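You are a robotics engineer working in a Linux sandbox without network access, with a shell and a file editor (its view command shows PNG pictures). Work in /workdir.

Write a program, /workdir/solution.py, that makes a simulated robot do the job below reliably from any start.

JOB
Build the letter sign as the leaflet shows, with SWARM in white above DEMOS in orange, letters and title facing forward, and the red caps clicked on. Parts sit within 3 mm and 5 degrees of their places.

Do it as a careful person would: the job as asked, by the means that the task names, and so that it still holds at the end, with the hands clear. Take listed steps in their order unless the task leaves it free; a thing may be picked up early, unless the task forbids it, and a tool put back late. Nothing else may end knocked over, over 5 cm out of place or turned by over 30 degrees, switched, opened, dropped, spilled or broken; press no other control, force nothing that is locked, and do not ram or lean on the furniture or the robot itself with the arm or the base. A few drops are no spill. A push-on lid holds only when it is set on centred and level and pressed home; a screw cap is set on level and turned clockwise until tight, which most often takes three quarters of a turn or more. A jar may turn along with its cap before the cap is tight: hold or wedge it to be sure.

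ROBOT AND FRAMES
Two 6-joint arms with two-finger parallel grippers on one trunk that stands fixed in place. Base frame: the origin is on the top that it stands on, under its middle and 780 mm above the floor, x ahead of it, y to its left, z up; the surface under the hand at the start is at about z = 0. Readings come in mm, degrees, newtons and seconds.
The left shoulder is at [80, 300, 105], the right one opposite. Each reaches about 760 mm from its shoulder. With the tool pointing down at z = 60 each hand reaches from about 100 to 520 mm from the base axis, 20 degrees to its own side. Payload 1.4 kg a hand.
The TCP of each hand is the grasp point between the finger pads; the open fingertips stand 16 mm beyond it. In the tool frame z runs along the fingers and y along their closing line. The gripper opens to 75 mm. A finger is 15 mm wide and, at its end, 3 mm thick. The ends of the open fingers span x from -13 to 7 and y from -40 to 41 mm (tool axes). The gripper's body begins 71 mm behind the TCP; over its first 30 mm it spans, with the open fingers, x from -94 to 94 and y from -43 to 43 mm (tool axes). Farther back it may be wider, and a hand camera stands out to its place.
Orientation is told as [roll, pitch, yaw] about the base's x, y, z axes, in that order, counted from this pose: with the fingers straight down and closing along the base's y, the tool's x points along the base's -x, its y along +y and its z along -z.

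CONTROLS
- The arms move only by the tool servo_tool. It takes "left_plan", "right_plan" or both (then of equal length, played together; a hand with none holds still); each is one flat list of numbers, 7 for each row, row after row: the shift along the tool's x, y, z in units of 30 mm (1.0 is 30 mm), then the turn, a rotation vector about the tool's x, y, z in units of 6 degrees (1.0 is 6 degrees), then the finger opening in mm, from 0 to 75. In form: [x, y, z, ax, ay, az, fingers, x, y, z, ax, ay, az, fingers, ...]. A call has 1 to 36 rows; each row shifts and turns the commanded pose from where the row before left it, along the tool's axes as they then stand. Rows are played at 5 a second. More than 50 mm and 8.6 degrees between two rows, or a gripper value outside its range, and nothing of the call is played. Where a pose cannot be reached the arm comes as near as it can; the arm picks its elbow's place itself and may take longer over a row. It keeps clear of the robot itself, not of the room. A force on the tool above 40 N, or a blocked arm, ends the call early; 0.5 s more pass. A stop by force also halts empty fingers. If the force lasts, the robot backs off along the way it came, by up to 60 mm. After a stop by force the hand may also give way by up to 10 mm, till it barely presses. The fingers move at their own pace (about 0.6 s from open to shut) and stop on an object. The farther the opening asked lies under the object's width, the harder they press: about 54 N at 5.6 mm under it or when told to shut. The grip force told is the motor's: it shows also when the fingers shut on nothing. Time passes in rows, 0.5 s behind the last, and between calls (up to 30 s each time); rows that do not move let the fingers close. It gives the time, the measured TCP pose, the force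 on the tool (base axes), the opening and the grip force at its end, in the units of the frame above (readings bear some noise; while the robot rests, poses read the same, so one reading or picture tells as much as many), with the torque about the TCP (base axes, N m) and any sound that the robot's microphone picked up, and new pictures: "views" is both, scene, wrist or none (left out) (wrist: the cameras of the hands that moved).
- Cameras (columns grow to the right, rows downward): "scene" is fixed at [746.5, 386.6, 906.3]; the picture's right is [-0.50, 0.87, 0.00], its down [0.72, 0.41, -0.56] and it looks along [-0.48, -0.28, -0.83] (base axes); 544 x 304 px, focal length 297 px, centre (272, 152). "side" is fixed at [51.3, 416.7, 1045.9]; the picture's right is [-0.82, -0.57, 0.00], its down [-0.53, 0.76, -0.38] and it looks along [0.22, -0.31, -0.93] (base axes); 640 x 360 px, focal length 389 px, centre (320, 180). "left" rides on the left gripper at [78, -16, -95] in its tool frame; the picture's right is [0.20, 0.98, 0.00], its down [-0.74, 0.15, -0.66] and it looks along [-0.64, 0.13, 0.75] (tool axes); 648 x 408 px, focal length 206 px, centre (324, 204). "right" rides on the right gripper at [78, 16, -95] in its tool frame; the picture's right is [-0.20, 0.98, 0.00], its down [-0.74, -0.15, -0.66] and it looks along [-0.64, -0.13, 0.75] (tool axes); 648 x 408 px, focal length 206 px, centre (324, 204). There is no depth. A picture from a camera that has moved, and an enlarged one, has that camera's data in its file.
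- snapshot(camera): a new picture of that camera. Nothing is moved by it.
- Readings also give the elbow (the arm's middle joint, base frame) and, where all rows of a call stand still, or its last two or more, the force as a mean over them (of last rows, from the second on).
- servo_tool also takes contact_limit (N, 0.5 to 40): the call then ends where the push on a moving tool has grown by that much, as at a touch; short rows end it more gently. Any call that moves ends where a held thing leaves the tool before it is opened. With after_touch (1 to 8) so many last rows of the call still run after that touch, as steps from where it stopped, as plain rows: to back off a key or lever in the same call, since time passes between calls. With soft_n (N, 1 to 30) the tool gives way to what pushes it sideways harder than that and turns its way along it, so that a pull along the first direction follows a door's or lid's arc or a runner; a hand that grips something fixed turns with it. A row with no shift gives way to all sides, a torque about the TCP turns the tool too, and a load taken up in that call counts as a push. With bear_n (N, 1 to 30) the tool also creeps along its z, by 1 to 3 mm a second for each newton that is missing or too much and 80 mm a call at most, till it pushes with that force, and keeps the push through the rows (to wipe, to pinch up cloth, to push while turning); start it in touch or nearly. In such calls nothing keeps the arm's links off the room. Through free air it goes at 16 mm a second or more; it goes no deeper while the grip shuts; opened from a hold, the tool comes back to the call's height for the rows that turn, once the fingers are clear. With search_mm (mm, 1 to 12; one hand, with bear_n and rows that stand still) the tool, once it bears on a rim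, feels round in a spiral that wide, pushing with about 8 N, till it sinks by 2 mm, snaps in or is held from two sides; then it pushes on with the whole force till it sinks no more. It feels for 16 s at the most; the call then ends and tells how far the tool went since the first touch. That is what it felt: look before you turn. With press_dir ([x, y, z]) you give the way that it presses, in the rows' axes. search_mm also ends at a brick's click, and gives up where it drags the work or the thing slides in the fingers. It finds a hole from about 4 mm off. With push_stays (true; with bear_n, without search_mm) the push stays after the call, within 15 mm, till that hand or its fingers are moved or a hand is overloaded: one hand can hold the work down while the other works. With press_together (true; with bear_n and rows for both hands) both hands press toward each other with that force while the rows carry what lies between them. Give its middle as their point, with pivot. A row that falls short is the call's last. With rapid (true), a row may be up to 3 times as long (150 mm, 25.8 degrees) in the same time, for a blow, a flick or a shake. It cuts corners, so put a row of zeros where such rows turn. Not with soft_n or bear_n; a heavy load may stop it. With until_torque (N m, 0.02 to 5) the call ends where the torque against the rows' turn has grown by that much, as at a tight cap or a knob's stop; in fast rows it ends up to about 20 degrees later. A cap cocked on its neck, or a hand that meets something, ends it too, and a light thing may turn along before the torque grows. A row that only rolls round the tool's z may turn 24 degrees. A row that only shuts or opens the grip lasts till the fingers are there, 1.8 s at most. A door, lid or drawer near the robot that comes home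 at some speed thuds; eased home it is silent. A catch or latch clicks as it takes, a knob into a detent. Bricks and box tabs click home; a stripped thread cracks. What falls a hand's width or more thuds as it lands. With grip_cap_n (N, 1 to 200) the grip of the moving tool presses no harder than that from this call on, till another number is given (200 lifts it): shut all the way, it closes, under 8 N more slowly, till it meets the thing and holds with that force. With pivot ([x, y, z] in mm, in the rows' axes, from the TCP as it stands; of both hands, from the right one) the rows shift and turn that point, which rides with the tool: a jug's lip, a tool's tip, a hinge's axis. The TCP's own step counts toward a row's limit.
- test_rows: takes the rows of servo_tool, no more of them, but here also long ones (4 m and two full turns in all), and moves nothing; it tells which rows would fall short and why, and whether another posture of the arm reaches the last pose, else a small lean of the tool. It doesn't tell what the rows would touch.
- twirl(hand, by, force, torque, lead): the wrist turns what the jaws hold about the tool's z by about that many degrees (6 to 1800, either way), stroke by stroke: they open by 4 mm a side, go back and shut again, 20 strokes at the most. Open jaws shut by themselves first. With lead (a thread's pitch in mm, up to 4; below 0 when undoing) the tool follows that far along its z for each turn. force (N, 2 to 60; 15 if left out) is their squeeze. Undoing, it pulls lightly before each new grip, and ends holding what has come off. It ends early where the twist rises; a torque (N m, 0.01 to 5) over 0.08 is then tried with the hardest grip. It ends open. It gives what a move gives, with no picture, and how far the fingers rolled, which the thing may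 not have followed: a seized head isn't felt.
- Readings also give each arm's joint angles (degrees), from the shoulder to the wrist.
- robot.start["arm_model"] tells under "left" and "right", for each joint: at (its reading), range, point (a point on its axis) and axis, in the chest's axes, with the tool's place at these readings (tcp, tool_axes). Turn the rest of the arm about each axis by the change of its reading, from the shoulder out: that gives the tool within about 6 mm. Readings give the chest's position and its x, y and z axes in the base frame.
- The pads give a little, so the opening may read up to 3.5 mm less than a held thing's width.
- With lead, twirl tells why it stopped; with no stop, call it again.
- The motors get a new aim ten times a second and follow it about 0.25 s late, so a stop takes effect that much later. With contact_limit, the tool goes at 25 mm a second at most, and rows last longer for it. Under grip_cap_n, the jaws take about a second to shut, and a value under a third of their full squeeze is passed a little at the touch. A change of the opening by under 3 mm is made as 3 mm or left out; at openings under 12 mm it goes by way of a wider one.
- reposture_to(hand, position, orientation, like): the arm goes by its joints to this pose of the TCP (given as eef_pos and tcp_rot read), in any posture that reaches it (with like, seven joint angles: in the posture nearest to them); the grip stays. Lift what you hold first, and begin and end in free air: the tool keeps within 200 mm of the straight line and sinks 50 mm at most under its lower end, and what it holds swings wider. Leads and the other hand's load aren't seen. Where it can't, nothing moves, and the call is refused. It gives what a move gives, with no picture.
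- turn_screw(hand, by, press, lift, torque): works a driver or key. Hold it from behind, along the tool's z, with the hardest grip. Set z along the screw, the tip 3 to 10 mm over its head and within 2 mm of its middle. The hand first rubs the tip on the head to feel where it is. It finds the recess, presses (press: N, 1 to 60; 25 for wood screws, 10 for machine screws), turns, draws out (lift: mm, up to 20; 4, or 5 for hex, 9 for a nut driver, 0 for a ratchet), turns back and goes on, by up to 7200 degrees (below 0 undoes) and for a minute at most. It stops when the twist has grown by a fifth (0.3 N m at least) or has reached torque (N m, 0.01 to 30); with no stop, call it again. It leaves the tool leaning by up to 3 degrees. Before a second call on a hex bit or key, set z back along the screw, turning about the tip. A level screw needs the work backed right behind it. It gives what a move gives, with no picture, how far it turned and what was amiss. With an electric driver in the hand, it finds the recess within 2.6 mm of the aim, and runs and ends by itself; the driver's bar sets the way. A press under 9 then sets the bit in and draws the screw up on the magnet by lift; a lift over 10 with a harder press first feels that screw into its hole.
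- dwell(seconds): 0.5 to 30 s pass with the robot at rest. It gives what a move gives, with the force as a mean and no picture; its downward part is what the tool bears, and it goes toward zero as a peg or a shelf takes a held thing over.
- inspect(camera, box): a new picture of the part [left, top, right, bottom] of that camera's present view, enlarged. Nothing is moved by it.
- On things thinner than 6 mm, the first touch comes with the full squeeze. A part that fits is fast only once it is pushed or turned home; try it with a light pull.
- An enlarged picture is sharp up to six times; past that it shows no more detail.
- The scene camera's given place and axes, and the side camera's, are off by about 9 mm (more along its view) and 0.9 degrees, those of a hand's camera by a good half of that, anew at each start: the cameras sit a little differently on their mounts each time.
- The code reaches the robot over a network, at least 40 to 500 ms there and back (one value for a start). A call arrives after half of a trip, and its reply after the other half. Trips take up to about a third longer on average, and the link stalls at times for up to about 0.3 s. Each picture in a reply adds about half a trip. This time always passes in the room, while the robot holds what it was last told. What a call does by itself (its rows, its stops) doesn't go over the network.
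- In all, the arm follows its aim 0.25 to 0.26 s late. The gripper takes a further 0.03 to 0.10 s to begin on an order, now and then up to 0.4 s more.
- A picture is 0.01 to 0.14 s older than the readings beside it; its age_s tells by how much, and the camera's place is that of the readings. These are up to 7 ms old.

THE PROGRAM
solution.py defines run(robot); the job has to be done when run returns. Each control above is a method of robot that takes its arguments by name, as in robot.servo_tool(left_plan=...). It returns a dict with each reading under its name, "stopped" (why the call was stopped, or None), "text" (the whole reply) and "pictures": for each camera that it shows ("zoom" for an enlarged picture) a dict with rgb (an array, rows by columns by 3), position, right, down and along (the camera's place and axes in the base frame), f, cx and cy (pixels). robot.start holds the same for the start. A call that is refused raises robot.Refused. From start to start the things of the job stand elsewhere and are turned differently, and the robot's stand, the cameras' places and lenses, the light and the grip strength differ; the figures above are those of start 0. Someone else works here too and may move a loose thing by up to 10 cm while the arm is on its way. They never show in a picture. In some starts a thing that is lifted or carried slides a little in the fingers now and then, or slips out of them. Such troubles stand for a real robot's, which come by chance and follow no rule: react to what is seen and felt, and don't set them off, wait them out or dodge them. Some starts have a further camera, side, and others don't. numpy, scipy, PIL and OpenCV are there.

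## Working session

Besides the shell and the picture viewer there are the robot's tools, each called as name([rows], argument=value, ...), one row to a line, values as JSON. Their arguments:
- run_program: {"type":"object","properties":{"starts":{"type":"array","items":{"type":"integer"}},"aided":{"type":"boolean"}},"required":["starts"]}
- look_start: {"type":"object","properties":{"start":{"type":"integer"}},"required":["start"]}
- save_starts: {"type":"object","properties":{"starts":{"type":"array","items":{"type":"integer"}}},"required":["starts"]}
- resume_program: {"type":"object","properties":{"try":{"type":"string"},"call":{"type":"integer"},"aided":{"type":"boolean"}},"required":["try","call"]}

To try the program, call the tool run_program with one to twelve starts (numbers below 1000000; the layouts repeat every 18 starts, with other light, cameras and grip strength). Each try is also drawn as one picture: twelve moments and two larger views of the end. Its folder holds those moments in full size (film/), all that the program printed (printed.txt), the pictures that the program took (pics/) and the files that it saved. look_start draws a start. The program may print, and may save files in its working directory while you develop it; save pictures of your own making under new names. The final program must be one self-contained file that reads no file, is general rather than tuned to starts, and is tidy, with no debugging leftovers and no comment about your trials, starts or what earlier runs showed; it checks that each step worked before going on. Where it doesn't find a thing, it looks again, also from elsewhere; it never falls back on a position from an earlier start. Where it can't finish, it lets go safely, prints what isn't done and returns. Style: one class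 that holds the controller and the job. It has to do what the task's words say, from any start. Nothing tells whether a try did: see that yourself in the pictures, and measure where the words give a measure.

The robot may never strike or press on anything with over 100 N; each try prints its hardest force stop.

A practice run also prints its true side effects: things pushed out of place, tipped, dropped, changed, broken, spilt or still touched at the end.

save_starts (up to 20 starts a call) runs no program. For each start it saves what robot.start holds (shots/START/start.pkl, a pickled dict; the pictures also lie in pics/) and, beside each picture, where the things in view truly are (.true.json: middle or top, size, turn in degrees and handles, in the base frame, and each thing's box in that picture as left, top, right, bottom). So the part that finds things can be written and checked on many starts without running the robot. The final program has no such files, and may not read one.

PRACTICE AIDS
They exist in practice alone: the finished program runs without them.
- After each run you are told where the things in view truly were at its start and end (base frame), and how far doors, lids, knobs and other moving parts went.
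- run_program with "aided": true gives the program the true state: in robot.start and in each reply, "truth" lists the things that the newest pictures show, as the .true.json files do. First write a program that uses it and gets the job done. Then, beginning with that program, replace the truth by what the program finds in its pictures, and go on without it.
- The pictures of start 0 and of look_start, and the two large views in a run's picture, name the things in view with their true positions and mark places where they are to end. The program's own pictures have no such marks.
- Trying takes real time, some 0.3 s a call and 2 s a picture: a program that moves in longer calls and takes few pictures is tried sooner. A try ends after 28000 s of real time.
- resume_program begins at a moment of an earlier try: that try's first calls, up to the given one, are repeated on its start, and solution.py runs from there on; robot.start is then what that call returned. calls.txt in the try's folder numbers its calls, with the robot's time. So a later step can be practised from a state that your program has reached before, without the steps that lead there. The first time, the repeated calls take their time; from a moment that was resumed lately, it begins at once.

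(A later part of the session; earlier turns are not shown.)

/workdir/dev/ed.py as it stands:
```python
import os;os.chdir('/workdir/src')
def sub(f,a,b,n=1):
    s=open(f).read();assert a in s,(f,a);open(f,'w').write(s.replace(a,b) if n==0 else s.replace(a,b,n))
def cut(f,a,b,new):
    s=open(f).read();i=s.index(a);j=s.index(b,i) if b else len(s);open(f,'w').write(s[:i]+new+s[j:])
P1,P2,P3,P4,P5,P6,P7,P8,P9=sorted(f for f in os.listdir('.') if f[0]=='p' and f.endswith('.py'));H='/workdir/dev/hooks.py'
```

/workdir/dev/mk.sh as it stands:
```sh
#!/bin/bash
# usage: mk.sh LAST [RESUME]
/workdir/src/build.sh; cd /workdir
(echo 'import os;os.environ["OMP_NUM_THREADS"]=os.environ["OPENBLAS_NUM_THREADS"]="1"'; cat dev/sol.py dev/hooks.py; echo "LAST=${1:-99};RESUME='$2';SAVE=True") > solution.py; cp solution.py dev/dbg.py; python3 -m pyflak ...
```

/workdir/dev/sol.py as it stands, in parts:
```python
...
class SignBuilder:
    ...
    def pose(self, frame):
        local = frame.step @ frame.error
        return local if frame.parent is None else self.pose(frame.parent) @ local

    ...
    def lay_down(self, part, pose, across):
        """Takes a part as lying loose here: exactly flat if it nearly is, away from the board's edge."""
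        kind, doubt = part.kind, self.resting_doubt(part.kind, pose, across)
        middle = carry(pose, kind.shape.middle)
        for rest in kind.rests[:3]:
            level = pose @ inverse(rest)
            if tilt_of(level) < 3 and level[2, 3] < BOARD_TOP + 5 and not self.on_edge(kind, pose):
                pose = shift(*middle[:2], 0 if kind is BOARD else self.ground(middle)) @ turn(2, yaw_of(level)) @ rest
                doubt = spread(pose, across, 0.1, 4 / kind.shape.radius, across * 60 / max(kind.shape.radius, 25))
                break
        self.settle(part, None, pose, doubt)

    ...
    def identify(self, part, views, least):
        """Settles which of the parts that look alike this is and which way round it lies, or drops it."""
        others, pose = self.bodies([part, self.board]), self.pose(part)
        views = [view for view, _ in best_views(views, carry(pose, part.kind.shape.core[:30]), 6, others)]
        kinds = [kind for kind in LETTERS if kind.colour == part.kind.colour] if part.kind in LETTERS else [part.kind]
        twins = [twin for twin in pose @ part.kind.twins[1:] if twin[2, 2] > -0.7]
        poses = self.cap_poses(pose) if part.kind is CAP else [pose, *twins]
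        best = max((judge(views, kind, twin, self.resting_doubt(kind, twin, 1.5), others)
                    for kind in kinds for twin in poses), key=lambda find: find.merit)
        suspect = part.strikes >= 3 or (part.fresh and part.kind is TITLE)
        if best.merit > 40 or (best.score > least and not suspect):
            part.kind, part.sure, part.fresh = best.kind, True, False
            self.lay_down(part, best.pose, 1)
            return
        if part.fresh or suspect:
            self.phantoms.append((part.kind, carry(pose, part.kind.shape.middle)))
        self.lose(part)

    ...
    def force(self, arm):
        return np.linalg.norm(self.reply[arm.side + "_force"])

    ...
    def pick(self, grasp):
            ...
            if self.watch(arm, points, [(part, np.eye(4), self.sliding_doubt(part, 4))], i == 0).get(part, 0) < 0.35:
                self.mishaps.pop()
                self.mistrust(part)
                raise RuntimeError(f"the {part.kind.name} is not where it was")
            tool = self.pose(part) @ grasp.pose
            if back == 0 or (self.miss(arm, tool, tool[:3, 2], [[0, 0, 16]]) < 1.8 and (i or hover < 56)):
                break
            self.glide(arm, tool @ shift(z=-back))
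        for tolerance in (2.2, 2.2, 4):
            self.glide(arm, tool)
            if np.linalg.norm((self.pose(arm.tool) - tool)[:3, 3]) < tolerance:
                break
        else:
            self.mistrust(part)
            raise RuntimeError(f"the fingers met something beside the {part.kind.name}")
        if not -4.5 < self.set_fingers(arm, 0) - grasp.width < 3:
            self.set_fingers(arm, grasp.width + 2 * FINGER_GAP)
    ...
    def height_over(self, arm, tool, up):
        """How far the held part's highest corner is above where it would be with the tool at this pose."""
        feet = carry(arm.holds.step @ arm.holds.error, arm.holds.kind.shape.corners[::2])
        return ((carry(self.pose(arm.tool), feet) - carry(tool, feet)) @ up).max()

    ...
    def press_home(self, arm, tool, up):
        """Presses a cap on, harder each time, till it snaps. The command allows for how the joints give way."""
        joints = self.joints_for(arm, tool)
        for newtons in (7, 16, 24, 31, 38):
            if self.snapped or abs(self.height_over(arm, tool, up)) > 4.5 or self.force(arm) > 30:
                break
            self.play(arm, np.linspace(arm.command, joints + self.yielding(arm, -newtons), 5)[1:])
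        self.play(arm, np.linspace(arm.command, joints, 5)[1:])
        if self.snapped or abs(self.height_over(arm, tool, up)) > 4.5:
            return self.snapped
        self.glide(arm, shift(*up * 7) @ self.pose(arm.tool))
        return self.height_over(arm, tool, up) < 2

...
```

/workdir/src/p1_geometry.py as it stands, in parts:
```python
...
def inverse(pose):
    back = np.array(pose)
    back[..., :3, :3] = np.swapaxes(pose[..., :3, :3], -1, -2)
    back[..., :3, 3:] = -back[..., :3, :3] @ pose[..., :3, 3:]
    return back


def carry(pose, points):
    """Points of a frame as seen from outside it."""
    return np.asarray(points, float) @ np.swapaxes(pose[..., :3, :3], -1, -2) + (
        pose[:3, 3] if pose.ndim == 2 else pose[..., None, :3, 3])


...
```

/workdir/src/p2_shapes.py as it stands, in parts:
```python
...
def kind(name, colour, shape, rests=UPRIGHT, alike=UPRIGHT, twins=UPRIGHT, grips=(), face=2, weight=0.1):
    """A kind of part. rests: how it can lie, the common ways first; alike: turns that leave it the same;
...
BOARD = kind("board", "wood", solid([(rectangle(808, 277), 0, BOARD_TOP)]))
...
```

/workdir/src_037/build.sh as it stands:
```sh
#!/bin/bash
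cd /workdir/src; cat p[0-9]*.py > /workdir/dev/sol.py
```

View /workdir/v/a.png

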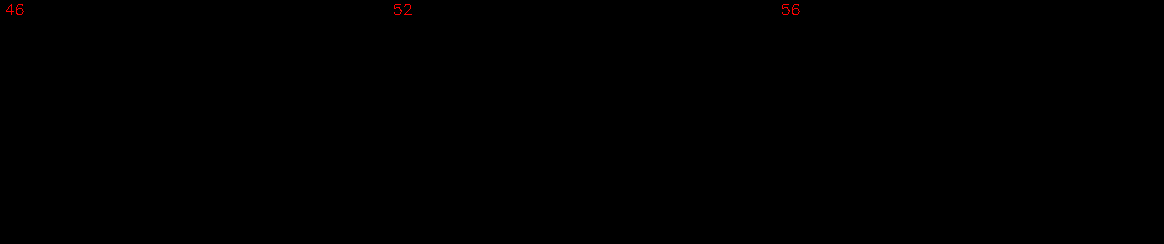

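```bash
cd /workdir; sed -n 428,606p runs/037_start56/log.txt | cut -c1-150 | grep -v "fingers\|REJOIN" | awk '!/height/ || $0!=prev {print} {prev=$0}' | head -150
```

```text
[511 753s] GRASP lower right cap cap@[468 297  15] yaw0 tilt0 left cost 1.4 w18.0 lean 0 at [ 0.  0. 24.]
[512 760s]  travel left [ -6  33 -12 -22  -1 -68] [467 298  53] err [ 0.1 -0.1  0.3 -0.1 -0.  -0.1]
[513 760s]  see#245 f206 cap 0.72 d [-0.1  0.2  0.3  0.2  0.1 -0. ] tool [-0.1  0.   0.3 -0.1 -0.1  0. ] rail84 rail37 board98 base57 oD67 cap79 riser
[514 760s]  see#246 f489 cap 0.80 d [ 0.   0.2 -0.  -0.1 -0.1  0.2] tool [-0.  0. -0. -0.  0.  0.] oS66
[514 760s]  miss 1.20
[515 762s]  glide [  1.   -0.4 -23.3] err [0.6 0.3 1.4] [-0.2 -0.1  0.1] q [ 0.  -0.1 -0.2  0.1  0.  -0.1] F [0.8, 0.2, 0.8] lead [-0.1  1.   1.5]
[518 766s]  glide [ 0.  0. 16.] err [ 1.2 -0.1 -2.5] [ 0.2  0.1 -0. ] q [-0.   0.6 -0.4 -0.   0.   0. ] F [0.0, 1.0, -1.4] lead [-0.3  1.   2.1]
[518 766s] PLACE lower right cap [162. -80.  39.] tilt 0 lean 0
[519 772s]  travel left [-82  28 -14 -16  -2 -71] [162 -78  95] err [-0.2 -0.3 -0.   0.3  0.1  0.3]
[520 772s]  see#247 f206 cap -1.00 d [ 0.  0. -0. -0.  0. -0.] tool [ 0.  -0.4  0.3  0.1 -0.1  0. ] rail86 rail75 board97 base53 riser69 oO64 wS64 tit
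[521 772s]  see#248 f459 cap 0.79 d [ 0.  -0.5  0.  -0.7 -0.1 -0. ] tool [ 0.  0.  0. -0. -0.  0.] rail80 rail65 base74 riser83
[522 774s]  glide [ 1.7 -1.8 -9.5] err [-0.2  0.9  2. ] [-0.1 -0.1 -0.1] q [ 0.  -0.4  0.1  0.1 -0.1  0. ] F [-0.4, -0.2, 0.6] lead [-0.2  0.7  1.7]
[523 774s]  see#249 f454 cap 0.80 d [ 0.  -0.  -0.1 -0.1 -0.1 -0. ] tool [-0.1  0.2  0.2  0.  -0.   0. ] rail78 rail66 base63 riser81
[524 776s]  glide [ 0.2 -0.8 -5.2] err [0.6 1.1 0.9] [-0.2  0.1 -0. ] q [ 0.1 -0.4  0.4 -0.1  0.1 -0. ] F [-0.3, -0.8, 0.2] lead [-0.3  0.5  1.5]
[525 776s]  see#250 f450 cap 0.84 d [ 0.  -0.  -0.1 -0.1 -0.1 -0. ] tool [-0.1  0.   0.1  0.   0.   0. ] rail76 rail69 base63 riser80
[525 776s]  miss 1.05
[526 777s]  glide [-0.5 -1.  -2.3] err [0.1 0.3 0.1] [ 0.1 -0.   0. ] q [ 0.  -0.   0.   0.1 -0.1 -0. ] F [-0.6, 2.0, -0.4] lead [-0.3  0.5  1.5]
[527 777s]  see#251 f450 cap 0.84 d [ 0.  -0.  -0.  -0.1 -0.1  0. ] tool [-0.1 -0.3  0.1  0.  -0.  -0. ] rail76 rail70 base65 riser79
[527 777s]  miss 0.70
[528 779s]  glide [  0.2  -0.7 -16.5] err [0.  0.2 2.1] [-0.2  0.3  0.2] q [-0.1 -0.2 -0.1  0.2  0.3 -0. ] F [0.3, 1.1, 2.9] lead [-0.3  0.4  1.2]
[528 779s]  height 0.64
[529 780s]  height -1.94
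[530 782s]  height -4.55
[531 784s]  height 0.41
[532 785s]  glide [0. 0. 7.] err [ 0.1 -0.3  0.8] [-0.1  0.  -0. ] q [-0.  -0.  -0.1  0.1  0.   0. ] F [-0.6, -0.1, -1.1] lead [-0.3  0.5  1.1]
[532 785s]  height 8.18
[532 785s]  pressed False [-0.4 -0.6  8.1]
[533 786s]  glide [ 0.4  0.7 17.9] err [-0.4 -0.2 -2.1] [-0.1  0.2  0.1] q [-0.1 -0.1  0.6 -0.6  0.2  0. ] F [0.2, -0.2, -1.2] lead [-0.2  0.5  1.6]
[534 786s]  see#252 f206 cap -1.00 d [-0. -0. -0. -0. -0.  0.] tool [-0.3  0.1  0.3 -0.1 -0.1  0. ] rail79 rail74 board96 base63 riser67 oO64 wS65 tit
[535 786s]  see#253 f454 cap 0.84 d [ 0.  -0.1 -0.1  0.  -0.1 -0. ] tool [ 0.  0.  0. -0. -0.  0.] rail79 rail67 base73 riser85
[536 788s]  glide [ 0.6  0.5 -3.3] err [-0.7 -0.1  0.8] [-0.2 -0.2  0. ] q [-0.1 -0.2  0.1 -0.1 -0.1  0. ] F [0.0, -1.3, 1.1] lead [-0.1  0.5  1.5]
[537 788s]  see#254 f452 cap 0.79 d [ 0.  -0.1 -0.1 -0.  -0.  -0. ] tool [ 0.1  0.1 -0.2  0.  -0.   0. ] rail80 rail65 base64 riser82
[538 789s]  glide [ 0.6  0.1 -4.4] err [0.5 0.6 1.6] [-0.2  0.2  0. ] q [-0.  -0.2  0.   0.1  0.3 -0. ] F [-0.7, -0.6, 0.5] lead [-0.2  0.4  1.2]
[539 789s]  see#255 f452 cap 0.81 d [ 0.  -0.1 -0.1 -0.  -0.1  0. ] tool [ 0.1 -0.  -0.   0.  -0.  -0. ] rail78 rail69 base60 riser82
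[539 789s]  miss 0.95
[540 791s]  glide [-0.6 -0.7 -3.1] err [-0.1  0.5  0.6] [0.1 0.1 0. ] q [-0.  -0.  -0.1  0.2  0.  -0. ] F [0.0, -0.6, 0.2] lead [-0.2  0.4  1.1]
[541 791s]  see#256 f450 cap 0.84 d [ 0.  -0.  -0.1 -0.1 -0.1  0. ] tool [ 0.  -0.1  0.1  0.   0.  -0. ] rail77 rail68 base58 riser79
[541 791s]  miss 0.61
[542 793s]  glide [  0.1  -0.6 -16.9] err [ 0.2 -0.4  1.7] [-0.  0.  0.] q [ 0.   0.  -0.4  0.4  0.  -0. ] F [-0.6, -0.1, 3.0] lead [-0.2  0.4  0.9]
[542 793s]  height 0.21
[543 794s]  height -1.39
[544 796s]  height -5.07
[545 797s]  height -1.10
[546 798s]  glide [0. 0. 7.] err [0.2 0.5 0.2] [-0.1  0.1  0. ] q [-0.  -0.2  0.2 -0.1  0.1  0. ] F [-0.8, 1.8, -1.2] lead [-0.2  0.3  0.9]
[546 798s]  height 6.05
[546 798s]  pressed False [-0.6 -0.5  6. ]
[547 800s]  glide [ 0.6  0.6 20. ] err [ 1.4 -1.  -1.3] [-0.1  0.   0. ] q [ 0.2  0.1  0.1 -0.3  0.1 -0.2] F [0.5, 0.4, -1.6] lead [-0.4  0.5  1.1]
[548 800s]  see#257 f206 cap -1.00 d [-0. -0.  0.  0.  0. -0.] tool [-0.2 -0.1  0.2  0.  -0.1  0. ] rail79 rail74 board97 base61 riser60 oO64 wS65 tit
[549 800s]  see#258 f458 cap 0.76 d [-0.  -0.1 -0.1 -0.2  0.  -0. ] tool [ 0.  0.  0. -0. -0. -0.] rail76 rail68 base70 riser80
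[550 802s]  glide [-1.   0.9 -4.3] err [ 0.9 -1.   0.6] [-0.3  0.2 -0. ] q [-0.   0.1 -0.2 -0.   0.3  0. ] F [0.8, -0.9, 1.1] lead [-0.6  0.6  1. ]
[551 802s]  see#259 f455 cap 0.80 d [ 0.   0.  -0.1  0.1 -0.1  0. ] tool [-0.2  0.  -0.   0.  -0.   0. ] rail77 rail68 base69 riser81
[552 803s]  glide [-0.6  1.1 -4.1] err [-0.5 -0.1  0.1] [ 0. -0. -0.] q [-0.1  0.  -0.1  0.1 -0.   0.1] F [-0.2, -1.1, 0.2] lead [-0.5  0.6  1. ]
[553 803s]  see#260 f452 cap 0.84 d [ 0.  -0.1 -0.1  0.  -0.1 -0. ] tool [-0.1 -0.1 -0.1  0.  -0.   0. ] rail78 rail66 base62 riser80
[553 803s]  miss 0.71
[554 805s]  glide [  0.7   0.1 -18.1] err [-0.3 -0.5  1.4] [-0.1  0.  -0. ] q [-0.1 -0.  -0.3  0.2  0.   0.1] F [-0.3, 0.1, 2.8] lead [-0.4  0.7  0.8]
[554 805s]  height -0.12
[555 807s]  height -3.02
[556 808s]  height -5.47
[557 810s]  height 0.40
[558 811s]  glide [0. 0. 7.] err [ 0.1  0.6 -3.2] [ 0.1  0.1 -0. ] q [-0.   0.1  0.6 -0.6  0.1  0. ] F [0.8, 0.3, -2.0] lead [-0.4  0.6  1.8]
[558 811s]  height 4.22
[558 811s]  pressed False [-0.5 -0.7  4.2]
[559 812s]  glide [ 0.5  0.7 21.8] err [-0.1 -0.1  0.6] [-0.2 -0.   0.1] q [-0.  -0.2  0.1 -0.1  0.  -0. ] F [-0.7, 0.9, -0.4] lead [-0.4  0.6  1.7]
[559 812s] PRINT Trying again: the lower right cap does not go in
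[559 812s] PLACE lower right cap [163. -80.  39.] tilt 0 lean 1
[560 815s]  travel left [-78  37 -28 -10  -2 -29] [163 -79  94] err [-0.   0.1 -0.1  0.3 -0.1 -0.1]
[561 815s]  see#261 f206 cap -1.00 d [ 0. -0.  0. -0.  0. -0.] tool [-0.6  0.  -0.2 -0.1 -0.1  0.1] rail83 rail80 board32 base44 oE72 wA58 riser61 oO6
[562 815s]  see#262 f462 cap 0.81 d [ 0.1 -0.1 -0.1 -0.2 -0.1  0. ] tool [ 0.   0.  -0.1 -0.  -0.1 -0. ] rail77 rail75 base62 riser66 oO59 wS63
[563 817s]  glide [ 0.3 -0.1 -7.9] err [ 0.2 -0.2  3.1] [-0.1 -0.  -0. ] q [-0.  -0.  -0.7  0.6  0.1  0. ] F [-0.2, -0.3, -0.1] lead [-0.3  0.6  1.3]
[564 817s]  see#263 f457 cap 0.80 d [ 0.  -0.  -0.  -0.  -0.1  0. ] tool [ 0.2 -0.4  0.5  0.1  0.1  0.1] rail76 rail78 base60 riser68 oO56 wS19
[565 819s]  glide [ 0.2 -0.2 -6.2] err [-0.   0.5 -0.5] [-0.   0.2  0.1] q [-0.  -0.   0.2 -0.   0.1 -0.1] F [0.6, -1.4, 0.5] lead [-0.3  0.5  1.4]
[566 819s]  see#264 f452 cap 0.84 d [ 0. -0. -0. -0. -0.  0.] tool [-0.1 -0.4  0.   0.   0.   0.1] rail77 rail77 base58 riser66 oO61 wS43
[566 819s]  miss 0.77
[567 821s]  glide [  0.4  -0.6 -17.5] err [-2.2  0.7  7.8] [ 0.6 -0.1  0.1] q [-0.1 -0.2 -1.5  1.8 -0.6 -0. ] F [0.9, -3.1, 9.3] lead [-0.3  0.5  1.4]
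[567 821s]  height 6.40
[568 822s]  glide [ 2.2 -0.7 19.7] err [ 0.1  0.  -2.5] [ 0.1  0.2 -0. ] q [ 0.   0.2  0.3 -0.2  0.   0. ] F [-0.2, 1.3, -1.2] lead [-0.3  0.5  2.1]
[569 822s]  see#265 f206 cap -1.00 d [ 0. -0.  0. -0. -0.  0.] tool [-0.1  0.5 -0.  -0.  -0.  -0.1] rail84 rail75 board33 base53 oE72 wA56 riser66 oO5
[570 822s]  see#266 f457 cap 0.85 d [ 0.  -0.1 -0.  -0.1 -0.   0. ] tool [-0.   0.1  0.1 -0.  -0.  -0. ] rail77 rail77 base60 riser70 oO64 wS60
[571 824s]  glide [-1.   0.3 -3.4] err [ 0.1  0.4 -1.3] [ 0.1  0.2 -0. ] q [ 0.   0.1  0.1 -0.1  0.   0. ] F [0.6, -2.6, 0.4] lead [-0.3  0.5  2.3]
[572 824s]  see#267 f455 cap 0.84 d [ 0. -0. -0.  0. -0.  0.] tool [ 0.2 -0.3  0.2  0.   0.   0. ] rail77 rail76 base57 riser63 oO60 wS53
[573 826s]  glide [ 0.2 -0.7 -2.1] err [-0.2  0.7  0.7] [ 0.1  0.2 -0. ] q [-0.   0.1 -0.3  0.4  0.   0. ] F [-0.2, -1.6, -0.7] lead [-0.3  0.4  2.2]
[574 826s]  see#268 f454 cap 0.86 d [ 0. -0. -0. -0.  0.  0.] tool [-0.1 -0.1  0.  -0.  -0.   0.1] rail77 rail77 base57 riser63 oO61 wS52
[574 826s]  miss 0.85
[575 828s]  glide [  0.3  -0.7 -18.6] err [-1.2  0.5  7.9] [ 0.4 -0.1  0. ] q [ 0.  -0.1 -1.6  1.9 -0.4 -0. ] F [-0.2, -2.4, 4.0] lead [-0.3  0.4  2.2
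[575 828s]  height 6.50
[576 829s]  glide [  1.2  -0.5 -11.4] err [-1.   1.  10.9] [ 0.2 -0.1  0. ] q [ 0.  -0.4 -1.8  2.2 -0.3 -0. ] F [-0.7, -1.9, 8.6] lead [-0.3  0.4  2.2
[576 829s]  height 5.97
[578 830s]   SEARCHED [-0.6, -1.3, 1.0] ["left joints allow a turn about the tool's z of: [90.0, -150.0]", 'the left tool went since the first touch: 
[578 830s]   STOPPED stopped in row 1 (left hand): it sank and bears again, or is held from two sides; the commanded pose is now the measured one {'le
[579 847s]  FELT aside [-2.5 -0.3  0. ] z -2.0 F [0.2, -2.3, 1.4]
[579 847s]  height -1.45
[580 848s]  height -4.29
[581 850s]  height -5.76
[582 852s]  height -1.36
[583 852s]  glide [0. 0. 7.] err [ 0.6  0.  -2.1] [-0.2  0.1 -0.1] q [-0.   0.   0.4 -0.5  0.2  0.1] F [-0.7, 0.3, -0.9] lead [-0.1 -0.   0.4]
[583 852s]  height 3.62
[583 852s]  pressed False [ 1.  -1.3  3.5]
[584 854s]  glide [ 1.6  1.6 22.5] err [-0.3 -0.6 -1.2] [-0.2 -0.   0.1] q [-0.1 -0.   0.3 -0.4  0.1 -0. ] F [-0.3, 1.5, 0.1] lead [-0.   0.1  0.6]
[585 854s]  see#269 f206 cap -1.00 d [ 0. -0.  0. -0. -0.  0.] tool [-0.1  0.1  0.2  0.  -0.   0. ] rail83 rail80 board31 base59 oE73 wA56 riser64 oO5
[586 854s]  see#270 f459 cap 0.82 d [ 0.  -0.1 -0.1 -0.3 -0.1  0. ] tool [ 0.   0.1  0.  -0.  -0.   0. ] rail77 rail77 base61 riser64 oO62 wS58
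[587 856s]  glide [ 0.1  0.6 -4.5] err [-0.3 -0.  -0.9] [ 0.1  0.1 -0. ] q [-0.   0.1 -0.   0.   0.   0. ] F [-0.1, 1.5, 0.0] lead [0.  0.1 0.7]
[588 856s]  see#271 f457 cap 0.81 d [ 0. -0. -0. -0. -0.  0.] tool [ 0.1 -0.1 -0.  -0.  -0.   0. ] rail78 rail75 base60 riser70 oO58 wS60
[589 858s]  glide [ 0.4 -0.2 -2.6] err [-0.5  0.6 -0.6] [ 0.1  0.2 -0. ] q [-0.1  0.   0.2  0.   0.   0.1] F [0.0, -1.4, 1.0] lead [0.1 0.  0.9]
[590 858s]  see#272 f454 cap 0.82 d [ 0.  -0.  -0.  -0.1 -0.   0. ] tool [ 0.  -0.1  0.   0.  -0.   0. ] rail77 rail77 base60 riser68 oO65 wS62
[590 858s]  miss 0.90
[591 859s]  glide [ 0.5 -0.7 -0.8] err [-0.4  0.3 -0.2] [0. 0. 0.] q [-0.  -0.1  0.2 -0.1 -0.  -0. ] F [-0.3, 2.9, -0.4] lead [ 0.1 -0.   0.9]
[592 859s]  see#273 f453 cap 0.86 d [ 0. -0. -0. -0. -0.  0.] tool [ 0.  -0.  -0.1 -0.  -0.  -0. ] rail77 rail75 base57 riser62 oO61 wS51
[592 859s]  miss 0.51
[593 861s]  glide [  0.4  -0.3 -16.4] err [-0.1 -0.6  1.1] [-0.1 -0.1 -0. ] q [-0.  -0.  -0.3  0.1  0.   0.1] F [0.1, -0.4, 2.1] lead [0.1 0.  0.7]
[593 861s]  height -0.34
[594 863s]  height -1.72
[595 864s]  height -5.34
[596 866s]  height -1.60
[597 867s]  glide [0. 0. 7.] err [-0.  -0.3 -0.4] [-0.  -0.1  0. ] q [-0.  -0.   0.1 -0.2  0.  -0. ] F [0.7, -0.5, -0.5] lead [0.1 0.1 0.8]
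[597 867s]  height 5.03
[597 867s]  pressed False [-0.8 -1.2  5. ]
[598 868s]  glide [ 0.9  1.2 21. ] err [ 0.4  0.3 -1.8] [-0.1  0.1  0.1] q [-0.  -0.1  0.6 -0.4  0.2 -0. ] F [-1.4, 1.1, -1.5] lead [0.1 0.  1.1]
[598 868s] PRINT Trying again: the lower right cap does not go in
[598 868s] PLACE stage [315. -40.   6.] tilt 0 lean 2
[599 875s]  travel left [-48  41 -24 -18  -4  48] [314 -39  47] err [ 0.1  0.4 -0.   0.  -0.1 -0.1]
[600 875s]  see#274 f206 cap -1.00 d [ 0.  0.  0. -0. -0.  0.] tool [ 0.   0.1  0.5 -0.   0.   0.1] rail72 board58 oE71 wA51 oO53 wS62
[601 875s]  see#275 f441 cap 0.75 d [-0.   0.   0.   0.3  0.1  0. ] tool [0.  0.1 0.  0.  0.  0. ] rail73 oE80 wS96
[602 877s]  glide [ 0.2 -0.7 -9. ] err [0.9 0.1 1.8] [-0.   0.2 -0.2] q [ 0.2  0.3 -0.8  0.7 -0.1  0. ] F [1.4, -1.5, 0.2] lead [ 0.  -0.   1.5]
[603 878s]  glide [-0.9 -0.1 -7.8] err [ 0.7 -0.9  2. ] [ 0.2 -0.1  0.1] q [ 0.   0.1 -0.6  0.4 -0.  -0.1] F [1.9, -1.1, 0.6] lead [-0.1  0.1  1.2]
[607 883s]  glide [ 0.6  0.4 23. ] err [-0.1 -0.4 -1.1] [-0. -0.  0.] q [-0.1  0.1  0.1 -0.2  0.   0. ] F [0.0, 0.3, -1.1] lead [-0.   0.2  1.4]
[607 883s] GRASP lower right cap cap@[316 -41  15] yaw90 tilt0 right cost 1.4 w18.0 lean 0 at [ 0.  0. 24.]
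[608 887s]  travel left [  8 -22   5 -22   0   0] [314 332 264] err [-0.2  0.2 -0.4  0.1  0.3  0.2]
[610 891s]  travel right [ 39  25   1 -25   1 -70] [314 -41  53] err [-0.  -0.3  0.7 -0.5  0.3  0.1]
[611 891s]  see#276 f206 cap 0.86 d [ 0.4  1.9 -0.3  0.4 -0.3  1.1] tool [ 0.   0.4 -0.  -0.1 -0.  -0.1] rail76 board85 oO32 wS41
[612 891s]  see#277 f450 cap 0.79 d [ 0.1  0.1 -0.1  0.7 -0.3  1.4] tool [ 0.  0.  0. -0.  0.  0.] wS55
[612 891s]  miss 0.61
[613 894s]  glide [  0.2   0.7 -23.3] err [ 0.6 -0.2  0.6] [-0.3  0.1  0.2] q [-0.2 -0.2  0.2 -0.2  0.2 -0.1] F [-0.3, -0.9, 0.5] lead [0.2 0.1 0.1]
[616 897s]  glide [ 0.  0. 16.] err [-0.2  0.1 -1. ] [0.2 0.1 0. ] q [ 0.   0.2 -0.   0.  -0.  -0. ] F [-0.6, 0.9, -0.7] lead [0.2 0.1 0.2]
[616 897s] PLACE lower right cap [163. -80.  39.] tilt 0 lean 0
[617 903s]  travel right [ 72   1  21 -22   1  43] [163 -80  92] err [-0.1  0.  -0.1  0.1  0.1 -0.1]
[618 903s]  see#278 f206 cap -1.00 d [-0.  0.  0.  0.  0. -0.] tool [-0.  -0.3  0.1 -0.  -0.  -0. ] rail64 rail48 board59 base58 riser57
[619 903s]  see#279 f412 cap 0.58 d [ 0.1  0.2  0.   0.3 -0.   0. ] tool [ 0.  0.  0. -0. -0. -0.] rail72 rail47 base59 riser63
[620 905s]  glide [-1.2 -0.4 -8.3] err [0.  0.2 0.8] [-0.1  0.1  0.1] q [ 0.   0.2 -0.4  0.4 -0.  -0.1] F [0.0, -0.9, 1.2] lead [ 0.1 -0.   0.1]
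[621 905s]  see#280 f407 cap 0.62 d [ 0.1  0.  -0.1  0.2  0.1  0. ] tool [ 0.   0.1  0.1 -0.  -0.  -0. ] rail71 rail54 base59 riser66
[622 906s]  glide [-0.1 -0.1 -4.2] err [ 0.1 -0.2  1. ] [-0.3 -0.1  0. ] q [-0.2  0.1 -0.3  0.4  0.2  0.1] F [0.3, -0.7, -0.1] lead [ 0.1 -0.  -0.1]
[623 906s]  see#281 f406 cap 0.63 d [ 0.1 -0.  -0.   0.2  0.   0. ] tool [ 0.1  0.1  0.  -0.  -0.  -0. ] rail69 rail57 base56 riser66
[623 906s]  miss 0.34
[624 909s]  glide [ -0.1   0.4 -19. ] err [ 0.  -0.2  2.2] [ 0.1  0.  -0.2] q [ 0.  -0.3 -0.2  0.4 -0.1  0.1] F [-0.3, 0.1, 4.0] lead [ 0.1  0.  -0.4]
[624 909s]  height 0.76
[625 910s]  height -1.05
[626 912s]  height -3.10
[627 913s]  height -4.31
[628 913s]   HEARD snap
[629 916s]  pressed True [-1.4 -0.3 -2.5]
[633 921s]  glide [-0.1  0.4 27. ] err [-0.5 -1.1 -2.1] [-0.1  0.1 -0.1] q [ 0.1 -0.   0.5 -0.3 -0.   0.1] F [0.5, 0.3, -1.2] lead [0.2 0.2 0. ]
```

```bash
cd /workdir/dev; cat > e_.py <<'E'
from ed import *
sub(P9,'for tolerance in (2.2, 2.2, 4):','for tolerance in (2.2, 2.2, 4 + self.leeway):')
sub(P9,'''            if self.snapped or abs(self.height_over(arm, tool, up)) > 4.5 or self.force(arm) > 30:
''','''            if self.snapped or not -11 < self.height_over(arm, tool, up) < 4.5 or self.force(arm) > 30:
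''')
sub(P6,'''        middle = carry(pose, kind.shape.middle)
        behind = self.board and carry(inverse(self.site), middle)[1] > BOARD.shape.size[1] / 2 + 5
        false = any(other is kind and np.linalg.norm(place - middle) < 12 for other, place in self.phantoms)
''','''        middle, upright = carry(pose, kind.shape.middle), abs(pose[2, 2]) > 0.7
        behind = self.board and carry(inverse(self.site), middle)[1] > BOARD.shape.size[1] / 2 + 5
        false = any(find == (kind, upright) and np.linalg.norm(place - middle) < 12 for find, place in self.phantoms)
''')
sub(P6,'self.phantoms.append((part.kind, carry(pose, part.kind.shape.middle)))','self.phantoms.append(((part.kind, abs(pose[2, 2]) > 0.7), carry(pose, part.kind.shape.middle)))')
E
python3 e_.py; grep -n "phantoms" hooks.py ../src/*.py | cut -c1-150; ./mk.sh 3 /workdir/runs/037_start58/state3.pkl; grep -n "SEAT 3" ../runs/037_start58/log.txt
```

```text
hooks.py:19:    for k,v in dict(phantoms=[],leeway=0).items(): vars(B).setdefault(k,v)
../src/p5_state.py:22:        self.mishaps, self.lost, self.ignored, self.phantoms, self.leeway = [], [], [], [], 0
../src/p6_find.py:57:        false = any(find == (kind, upright) and np.linalg.norm(place - middle) < 12 for find, place in self.phantoms)
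../src/p6_find.py:173:            self.phantoms.append(((part.kind, abs(pose[2, 2]) > 0.7), carry(pose, part.kind.shape.middle)))
../src/p6_find.py:333:        self.phantoms = []
184:[235 385s] SEAT 3 right riser cpu 40
```

resume_program(try="037_start58", call=235)

```text
start 58: the program ran to its end; ended at 516 s after 65 calls; force stops 0; side effects: none; picture: runs/042_start58/film.png
truly, at the start (base frame, mm): sign base middle [252.0, 154.0, 28.0], turned -96.0 degrees; title block middle [372.0, -177.0, 20.0], turned 178.0 degrees; letter rail middle [394.0, 132.0, 14.0], turned -90.0 degrees; letter rail middle [463.0, 132.0, 14.0], turned -90.0 degrees; square riser middle [457.0, -118.0, 55.0], turned -90.0 degrees; square riser middle [457.0, -193.0, 55.0], turned -90.0 degrees; sign letter s middle [297.0, -133.0, 32.0], turned -86.0 degrees; sign letter w middle [317.0, 462.0, 32.0], turned -90.0 degrees; sign letter a middle [382.0, -118.0, 32.0], turned -90.0 degrees; sign letter r middle [252.0, 377.0, 32.0], turned -90.0 degrees; sign letter m middle [383.0, 450.0, 32.0], turned -45.0 degrees; sign letter d middle [301.0, 381.0, 32.0], turned -72.0 degrees; sign letter e middle [231.0, -104.0, 32.0], turned 133.0 degrees; sign letter m middle [227.0, 463.0, 32.0], turned -157.0 degrees; sign letter o middle [317.0, -198.0, 32.0], turned -90.0 degrees; sign letter s middle [382.0, 377.0, 32.0], turned -90.0 degrees
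truly, at the end (base frame, mm): sign base middle [252.0, 154.0, 28.0], turned -96.0 degrees; title block middle [202.0, 160.0, 26.0], turned -97.0 degrees; letter rail middle [394.0, 132.0, 14.0], turned -90.0 degrees; letter rail middle [463.0, 132.0, 14.0], turned -90.0 degrees; square riser middle [307.0, 310.0, 61.0], turned 174.0 degrees; square riser middle [272.0, -10.0, 61.0], turned 84.0 degrees; sign letter s middle [297.0, -133.0, 32.0], turned -86.0 degrees; sign letter w middle [317.0, 462.0, 32.0], turned -90.0 degrees; sign letter a middle [382.0, -118.0, 32.0], turned -90.0 degrees; sign letter r middle [252.0, 377.0, 32.0], turned -90.0 degrees; sign letter m middle [383.0, 450.0, 32.0], turned -45.0 degrees; sign letter d middle [301.0, 381.0, 32.0], turned -72.0 degrees; sign letter e middle [231.0, -104.0, 32.0], turned 133.0 degrees; sign letter m middle [227.0, 463.0, 32.0], turned -157.0 degrees; sign letter o middle [317.0, -198.0, 32.0], turned -90.0 degrees; sign letter s middle [382.0, 377.0, 32.0], turned -90.0 degrees
Not done: upper rail, lower rail, lower left cap, upper left cap, lowe
```

```bash
cd /workdir/dev; ./mk.sh 99; cp -r ../src ../src_043; sed -n 1,94p ../src/p3_vision.py; sed -n '1,/^def judge/p' ../src/p4_search.py; sed -n '/^def vantages/,$p' ../src/p4_search.py
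```

```text
# ---------------------------------------------------------------- pictures

# The edges of a finger that its hand's camera always sees, and those that it sees from the pad's side.
FINGER_BACK = [[(5.1, 2.6, 15.6), (6.2, 6.75, -12.5), (6.35, 20.85, -47.3)],
               [(5.1, 2.6, 15.6), (4.4, 0, 15.9)]]
FINGER_FAR = [[(4.4, 0, 15.9), (-6.3, 0.1, 16), (-17.8, 0, 2.1), (-29.9, 0.65, -12), (-51.2, 2, -38)]]
HAND_BEGINS = 0.417


def camera_pose(picture):
    left, _, right = np.linalg.svd(np.c_[picture["right"], picture["down"], picture["along"]])
    pose = shift(*picture["position"])
    pose[:3, :3] = left @ right
    return pose


def open_view(picture, **facts):
    """A picture with its lens. Its pose in the room, its mount on the tool and its mask are set later."""
    return Record(image=cv2.GaussianBlur(picture["rgb"].astype("f4"), (0, 0), 0.7), focus=picture["f"],
                  centre=np.array([picture["cx"], picture["cy"]]) - 0.5, maps=None, **facts)


def pixels(view, points):
    """Where points of the camera's frame show in the picture."""
    return points[..., :2] / np.maximum(points[..., 2:], 1e-3) * view.focus + view.centre


def sample(image, spots):
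    count = spots.size // 2
    rows = np.resize(spots.astype("f4", copy=False), (count // 512 + 1, 512, 2))
    found = cv2.remap(image, rows, None, cv2.INTER_LINEAR, borderMode=cv2.BORDER_REPLICATE)
    return found.reshape(-1, *image.shape[2:])[:count].reshape(spots.shape[:-1] + image.shape[2:])


def mask_hand(view):
    """Marks the pixels that the two fingers (1 and 2) and the rest of the hand (4) cover."""
    view.mask = np.zeros(view.image.shape[:2], "u1")
    for bit, sign in ((1, 1), (2, -1)):
        layer = np.zeros_like(view.mask)
        for piece in zip(FINGER, FINGER[1:]):
            corners = [(x, sign * (view.opening / 2 + y), z) for z, far, near, thick in piece
                       for x in (far - 0.7, near + 0.7) for y in (-0.5, thick + 1)]
            outline = pixels(view, carry(inverse(view.mount), corners))
            cv2.fillConvexPoly(layer, cv2.convexHull(outline.round().astype("i4")), bit)
        view.mask |= cv2.dilate(layer, None)
    view.mask[max(0, int(view.centre[1] + HAND_BEGINS * view.focus)):] = 4
    view.mask[:3] = view.mask[-3:] = view.mask[:, :3] = view.mask[:, -3:] = 4


def in_sight(view, points, others=()):
    """Whether points of the room show in a view, past the hand and past others, given as (shape, pose)."""
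    local = carry(inverse(view.pose), points)
    spot = pixels(view, local).round().clip(0, np.array(view.mask.shape[::-1]) - 1).astype(int)
    cover = view.mask[spot[:, 1], spot[:, 0]]
    across = carry(view.mount, local)[:, 1]
    shown = (local[:, 2] > 15) & (cover < 4)
    for bit, sign in ((1, 1), (2, -1)):
        before_pad = np.maximum(sign * across - 1.5, sign * view.mount[1, 3] + 1) < view.opening / 2
        shown &= before_pad | (cover & bit == 0)
    if others and shown.any():
        eye, middle = view.pose[:3, 3], points[shown].mean(0)
        toward = np.array([pose[:3, :3] @ shape.middle + pose[:3, 3] for shape, pose in others]) - eye
        ray = middle - eye
        apart = np.linalg.norm(toward - (toward @ ray / (ray @ ray)).clip(0, 1)[:, None] * ray, axis=1)
        apart -= np.linalg.norm(points[shown] - middle, axis=1).max()
        for (shape, pose), distance in zip(others, apart):
            if distance < shape.radius:
                back = inverse(pose)
                shown[shown] = ~hides(shape, carry(back, points[shown]), carry(back, eye))
    return shown


def trace(view, points, tangents, reach):
    """Seeks edges across a model's edges (camera frame). Gives the normals, and the three best finds
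    of each point: their distances along its normal from the picture's corner, and their strengths."""
    spots = pixels(view, points)
    along = unit(pixels(view, points + tangents / 2) - spots)
    normals = along[:, ::-1] * [-1, 1]
    steps = np.arange(-reach - 2, reach + 3)
    strips = sample(view.image, spots[None, :, None] + normals[:, None] * steps[:, None]
                    + np.multiply.outer([-1.5, 0, 1.5], along)[:, :, None])
    profile = strips.mean(0)
    slope = np.linalg.norm(profile[:, 2:] - profile[:, :-2], axis=2) / 2
    sideways = np.linalg.norm(strips[0] - strips[2], axis=2)[:, 2:-2] / 3
    level = (profile[:, 4:] + profile[:, :-4]).max(2) / 2 + 25
    before, here, after = slope[:, :-2], slope[:, 1:-1], slope[:, 2:]
    strength = np.where((here >= before) & (here > after), (here - 1.5 * sideways).clip(0) / level, 0)
    offset = steps[2:-2] + (before - after) / np.minimum(before - 2 * here + after, -1e-6) / 2
    best = np.argsort(-strength, 1)[:, :3]
    found = (spots * normals).sum(1)[:, None] + np.take_along_axis(offset, best, 1)
    return normals, found, np.take_along_axis(strength, best, 1)



# ---------------------------------------------------------------- colours and searching

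def likeness(rgb, colour):
    """How well picture values suit a colour, from 0 to 1."""
    red, green, blue = np.moveaxis(np.log(rgb + 10), -1, 0)
    warm, rosy = red - blue, red - green
    vivid = ramp(rosy - 0.22 * warm, 0.08, 0.2) * ramp(warm, 0.2, 0.5)
    if colour == "blue":
        return ramp(warm, -0.2, -0.45)
    if colour == "red":
        return vivid * ramp(rosy - 0.66 * warm, -0.08, 0.08)
    if colour == "orange":
        return vivid * ramp(rosy - 0.7 * warm, 0.1, -0.1)
    if colour == "wood":
        return ramp(warm, 0.08, 0.2) * ramp(red, np.log(70), np.log(130)) * (1 - vivid)
    plain = (1 - vivid) * ramp(warm, -0.7, -0.4)
    if colour == "white":
        return plain * ramp(blue, np.log(70), np.log(170))
    return plain * ramp(warm, 0.3, 0.12) * (1 - 0.25 * ramp(blue, np.log(170), np.log(240)))


def white_balance(views):
    """The gains that make the table's cloth grey."""
    values = np.log(np.concatenate([view.image[view.mask == 0][::20] for view in views]) + 10)
    tints = values - values[:, 1:2]
    dull = (values[:, 1] > np.log(50)) & (abs(tints).max(1) < 0.3)
    warm = tints[dull, 0] - tints[dull, 2]
    return np.exp(-np.median(tints[dull][warm < np.percentile(warm, 70)], 0)).astype("f4")


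def ground_grid(step):
    return lattice(np.arange(100, 520, step), np.arange(-500, 700, step), [0.0]).reshape(len(range(100, 520, step)), -1, 3)


def ground_map(view, points, colour):
    """A view's colour on a level grid, and how much it counts there."""
    local = carry(inverse(view.pose), points)
    spots = pixels(view, local)
    weight = (sample(view.mask, spots) == 0) * ramp(local[..., 2], 20, 40)
    distance = np.linalg.norm(local, axis=-1)
    weight *= ramp((view.pose[2, 3] - points[..., 2]) / distance, 0.3, 0.8) * (250 / distance).clip(0, 1)
    return likeness(sample(view.image, spots), colour), weight.astype("f4")


def mean_map(views, points, colour):
    values, weights = np.swapaxes([ground_map(view, points, colour) for view in views], 0, 1)
    return (values * weights).sum(0) / (weights.sum(0) + 0.05)


COLOURS = ("blue", "red", "orange", "white", "grey", "wood")
TILE = 30.0
TILE_PLACES = lattice(*[np.arange(-12.5, 15, 5)] * 2, [0.0])


def evidence(view):
    """Half-size maps for and against an edge in each of eight directions, and for and against each colour."""
    if view.maps is None:
        across, down = (cv2.Sobel(view.image, -1, *order, scale=1 / 8) for order in ((1, 0), (0, 1)))
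        level = cv2.blur(view.image.max(2), (5, 5)) + 25
        double = (across ** 2 - down ** 2).sum(2), 2 * (across * down).sum(2)
        power = np.hypot(*double) + 1e-6
        strength = power / (power + (0.04 * level) ** 2)
        edges = np.array([cv2.dilate(strength * ramp((double[0] * np.cos(angle) + double[1] * np.sin(angle)) / power,
                                                     0.55, 0.9), np.ones((5, 5))) for angle in np.arange(8, dtype="f4") * np.pi / 4])
        edges = np.array([cv2.blur(edge, (3, 3))[::2, ::2] for edge in edges])
        colours = np.array([likeness(view.image[::2, ::2], colour) for colour in COLOURS])
        maps = np.concatenate([edges - 0.4 * edges.mean(0) - 0.25, colours - 0.5]) * (view.mask[::2, ::2] == 0)
        view.maps = (maps * 100).astype("i1")
    return view.maps


def outlooks(shape, eyes):
    """For each eye, a fixed number of the shape's edge points that show from about its direction."""
    cells = (unit(eyes - shape.middle) * 4).round()
    keys = ((cells + 4) @ [81, 9, 1]).astype(int)
    for i in np.flatnonzero(shape.outlooks[keys, 0] < 0):
        if shape.outlooks[keys[i], 0] < 0:
            chosen = edges_toward(shape, shape.middle + unit(cells[i] + 0.1) * (250 + shape.radius))
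            shape.outlooks[keys[i]] = CHANCE.choice(chosen, 40, replace=len(chosen) < 40)
    return shape.outlooks[keys]


def votes(view, kind, poses):
    """What a view says for each of these poses, shifted to each place of a tile."""
    shape, maps = kind.shape, evidence(view)
    local = inverse(view.pose) @ poses
    chosen = outlooks(shape, inverse(local)[:, :3, 3])
    points = carry(local, shape.points[chosen])
    along = pixels(view, carry(local, shape.points[chosen] + shape.tangents[chosen])) - pixels(view, points)
    layers = np.round(np.arctan2(along[..., 0], -along[..., 1]) * 8 / np.pi).astype("i4") % 8
    core = carry(local, shape.core[:12])
    layers = np.c_[layers, np.full(core.shape[:2], 8 + COLOURS.index(kind.colour), "i4")]
    points, places = np.concatenate([points, core], 1).astype("f4"), (TILE_PLACES @ view.pose[:3, :3]).astype("f4")
    x, y, z = (points[:, None, :, i] + places[:, i, None] for i in range(3))
    scale = np.float32(view.focus / 2) / np.maximum(z, 1)
    column = (x * scale + np.float32(view.centre[0] / 2 + 0.5)).clip(0, maps.shape[2] - 1).astype("i4")
    row = (y * scale + np.float32(view.centre[1] / 2 + 0.5)).clip(0, maps.shape[1] - 1).astype("i4")
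    return maps.take((layers[:, None] * maps.shape[1] + row) * maps.shape[2] + column).mean(2, "f4") / 100


def best_views(views, points, count, others=()):
    """The views that show these points most fully and largest, each with its worth."""
    worth = [in_sight(view, points, others).mean() ** 2
             * min(2, view.focus / np.linalg.norm(points.mean(0) - view.pose[:3, 3])) for view in views]
    return [(views[i], worth[i]) for i in np.argsort(worth)[::-1][:count] if worth[i] > 0.3 * max(max(worth), 0.1)]


def legibility(view, pose, others):
    """How clearly a view shows print where a title at this pose has it: below 0 for a blank face, 0 if hidden."""
    points = carry(pose, TITLE_PRINT)
    shown = in_sight(view, points.reshape(-1, 3), others).reshape(points.shape[:2])[:, 1:-1]
    if unit(points.mean((0, 1)) - view.pose[:3, 3]) @ pose[:3, 1] < 0.2 or shown.mean() < 0.3:
        return 0
    grey = np.log(sample(view.image, pixels(view, carry(inverse(view.pose), points))).sum(2) + 20)
    return (ramp(np.percentile(abs(grey[:, 2:] - grey[:, :-2])[shown], 65), 0.1, 0.25) - 0.4) * shown.mean()


def judge(views, kind, pose, doubt, others):
def vantages(side):
    """Postures to look from."""
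    joints = CHANCE.uniform([-110, -40, -55, -80, -55, -110], [110, 50, 65, -8, 55, 110], (60000, 6))
    tools = forward(side, joints)
    x, z, inward = tools[:, 0, 3], tools[:, 2, 3], joints[:, 0] * JOINT_SIGN[side][0]
    near = (x > np.where(inward < 0, 40, 130)) & (x < 470) & (z > 80) & (z < 290)
    return joints[near & (inward < 70) & (tools[:, 2, 2] < -0.6) & (body_gap(joints) > 12)][:8000]


def view_worth(lens, cameras, points, faces):
    """How well each camera pose shows each point and the face there, and from which of six sides."""
    local = carry(inverse(cameras).astype("f4"), points).astype("f4")
    covered = cv2.dilate(lens.mask, np.ones((45, 45))) > 0
    spots = pixels(lens, local).clip(0, np.array(covered.shape[::-1]) - 1).astype("i4")
    rays = (cameras[:, None, :3, 3] - points).astype("f4")
    distance = np.linalg.norm(rays, axis=2)
    worth = (lens.focus ** 2 / (local[..., 2].clip(1) * distance)).clip(0, 1) * ramp(local[..., 2], 60, 100)
    worth *= ~covered[spots[..., 1], spots[..., 0]] * ramp(rays[..., 2] / distance, 0.37, 0.6) * ramp(rays[..., 2] / distance, 1.05, 0.93)
    if faces is not None:
        worth *= ramp(abs((rays * faces).sum(2)) / distance, 0.2, 0.65)
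    return worth, np.round(np.arctan2(rays[..., 1], rays[..., 0]) * 3 / np.pi).astype("i1") % 6
```

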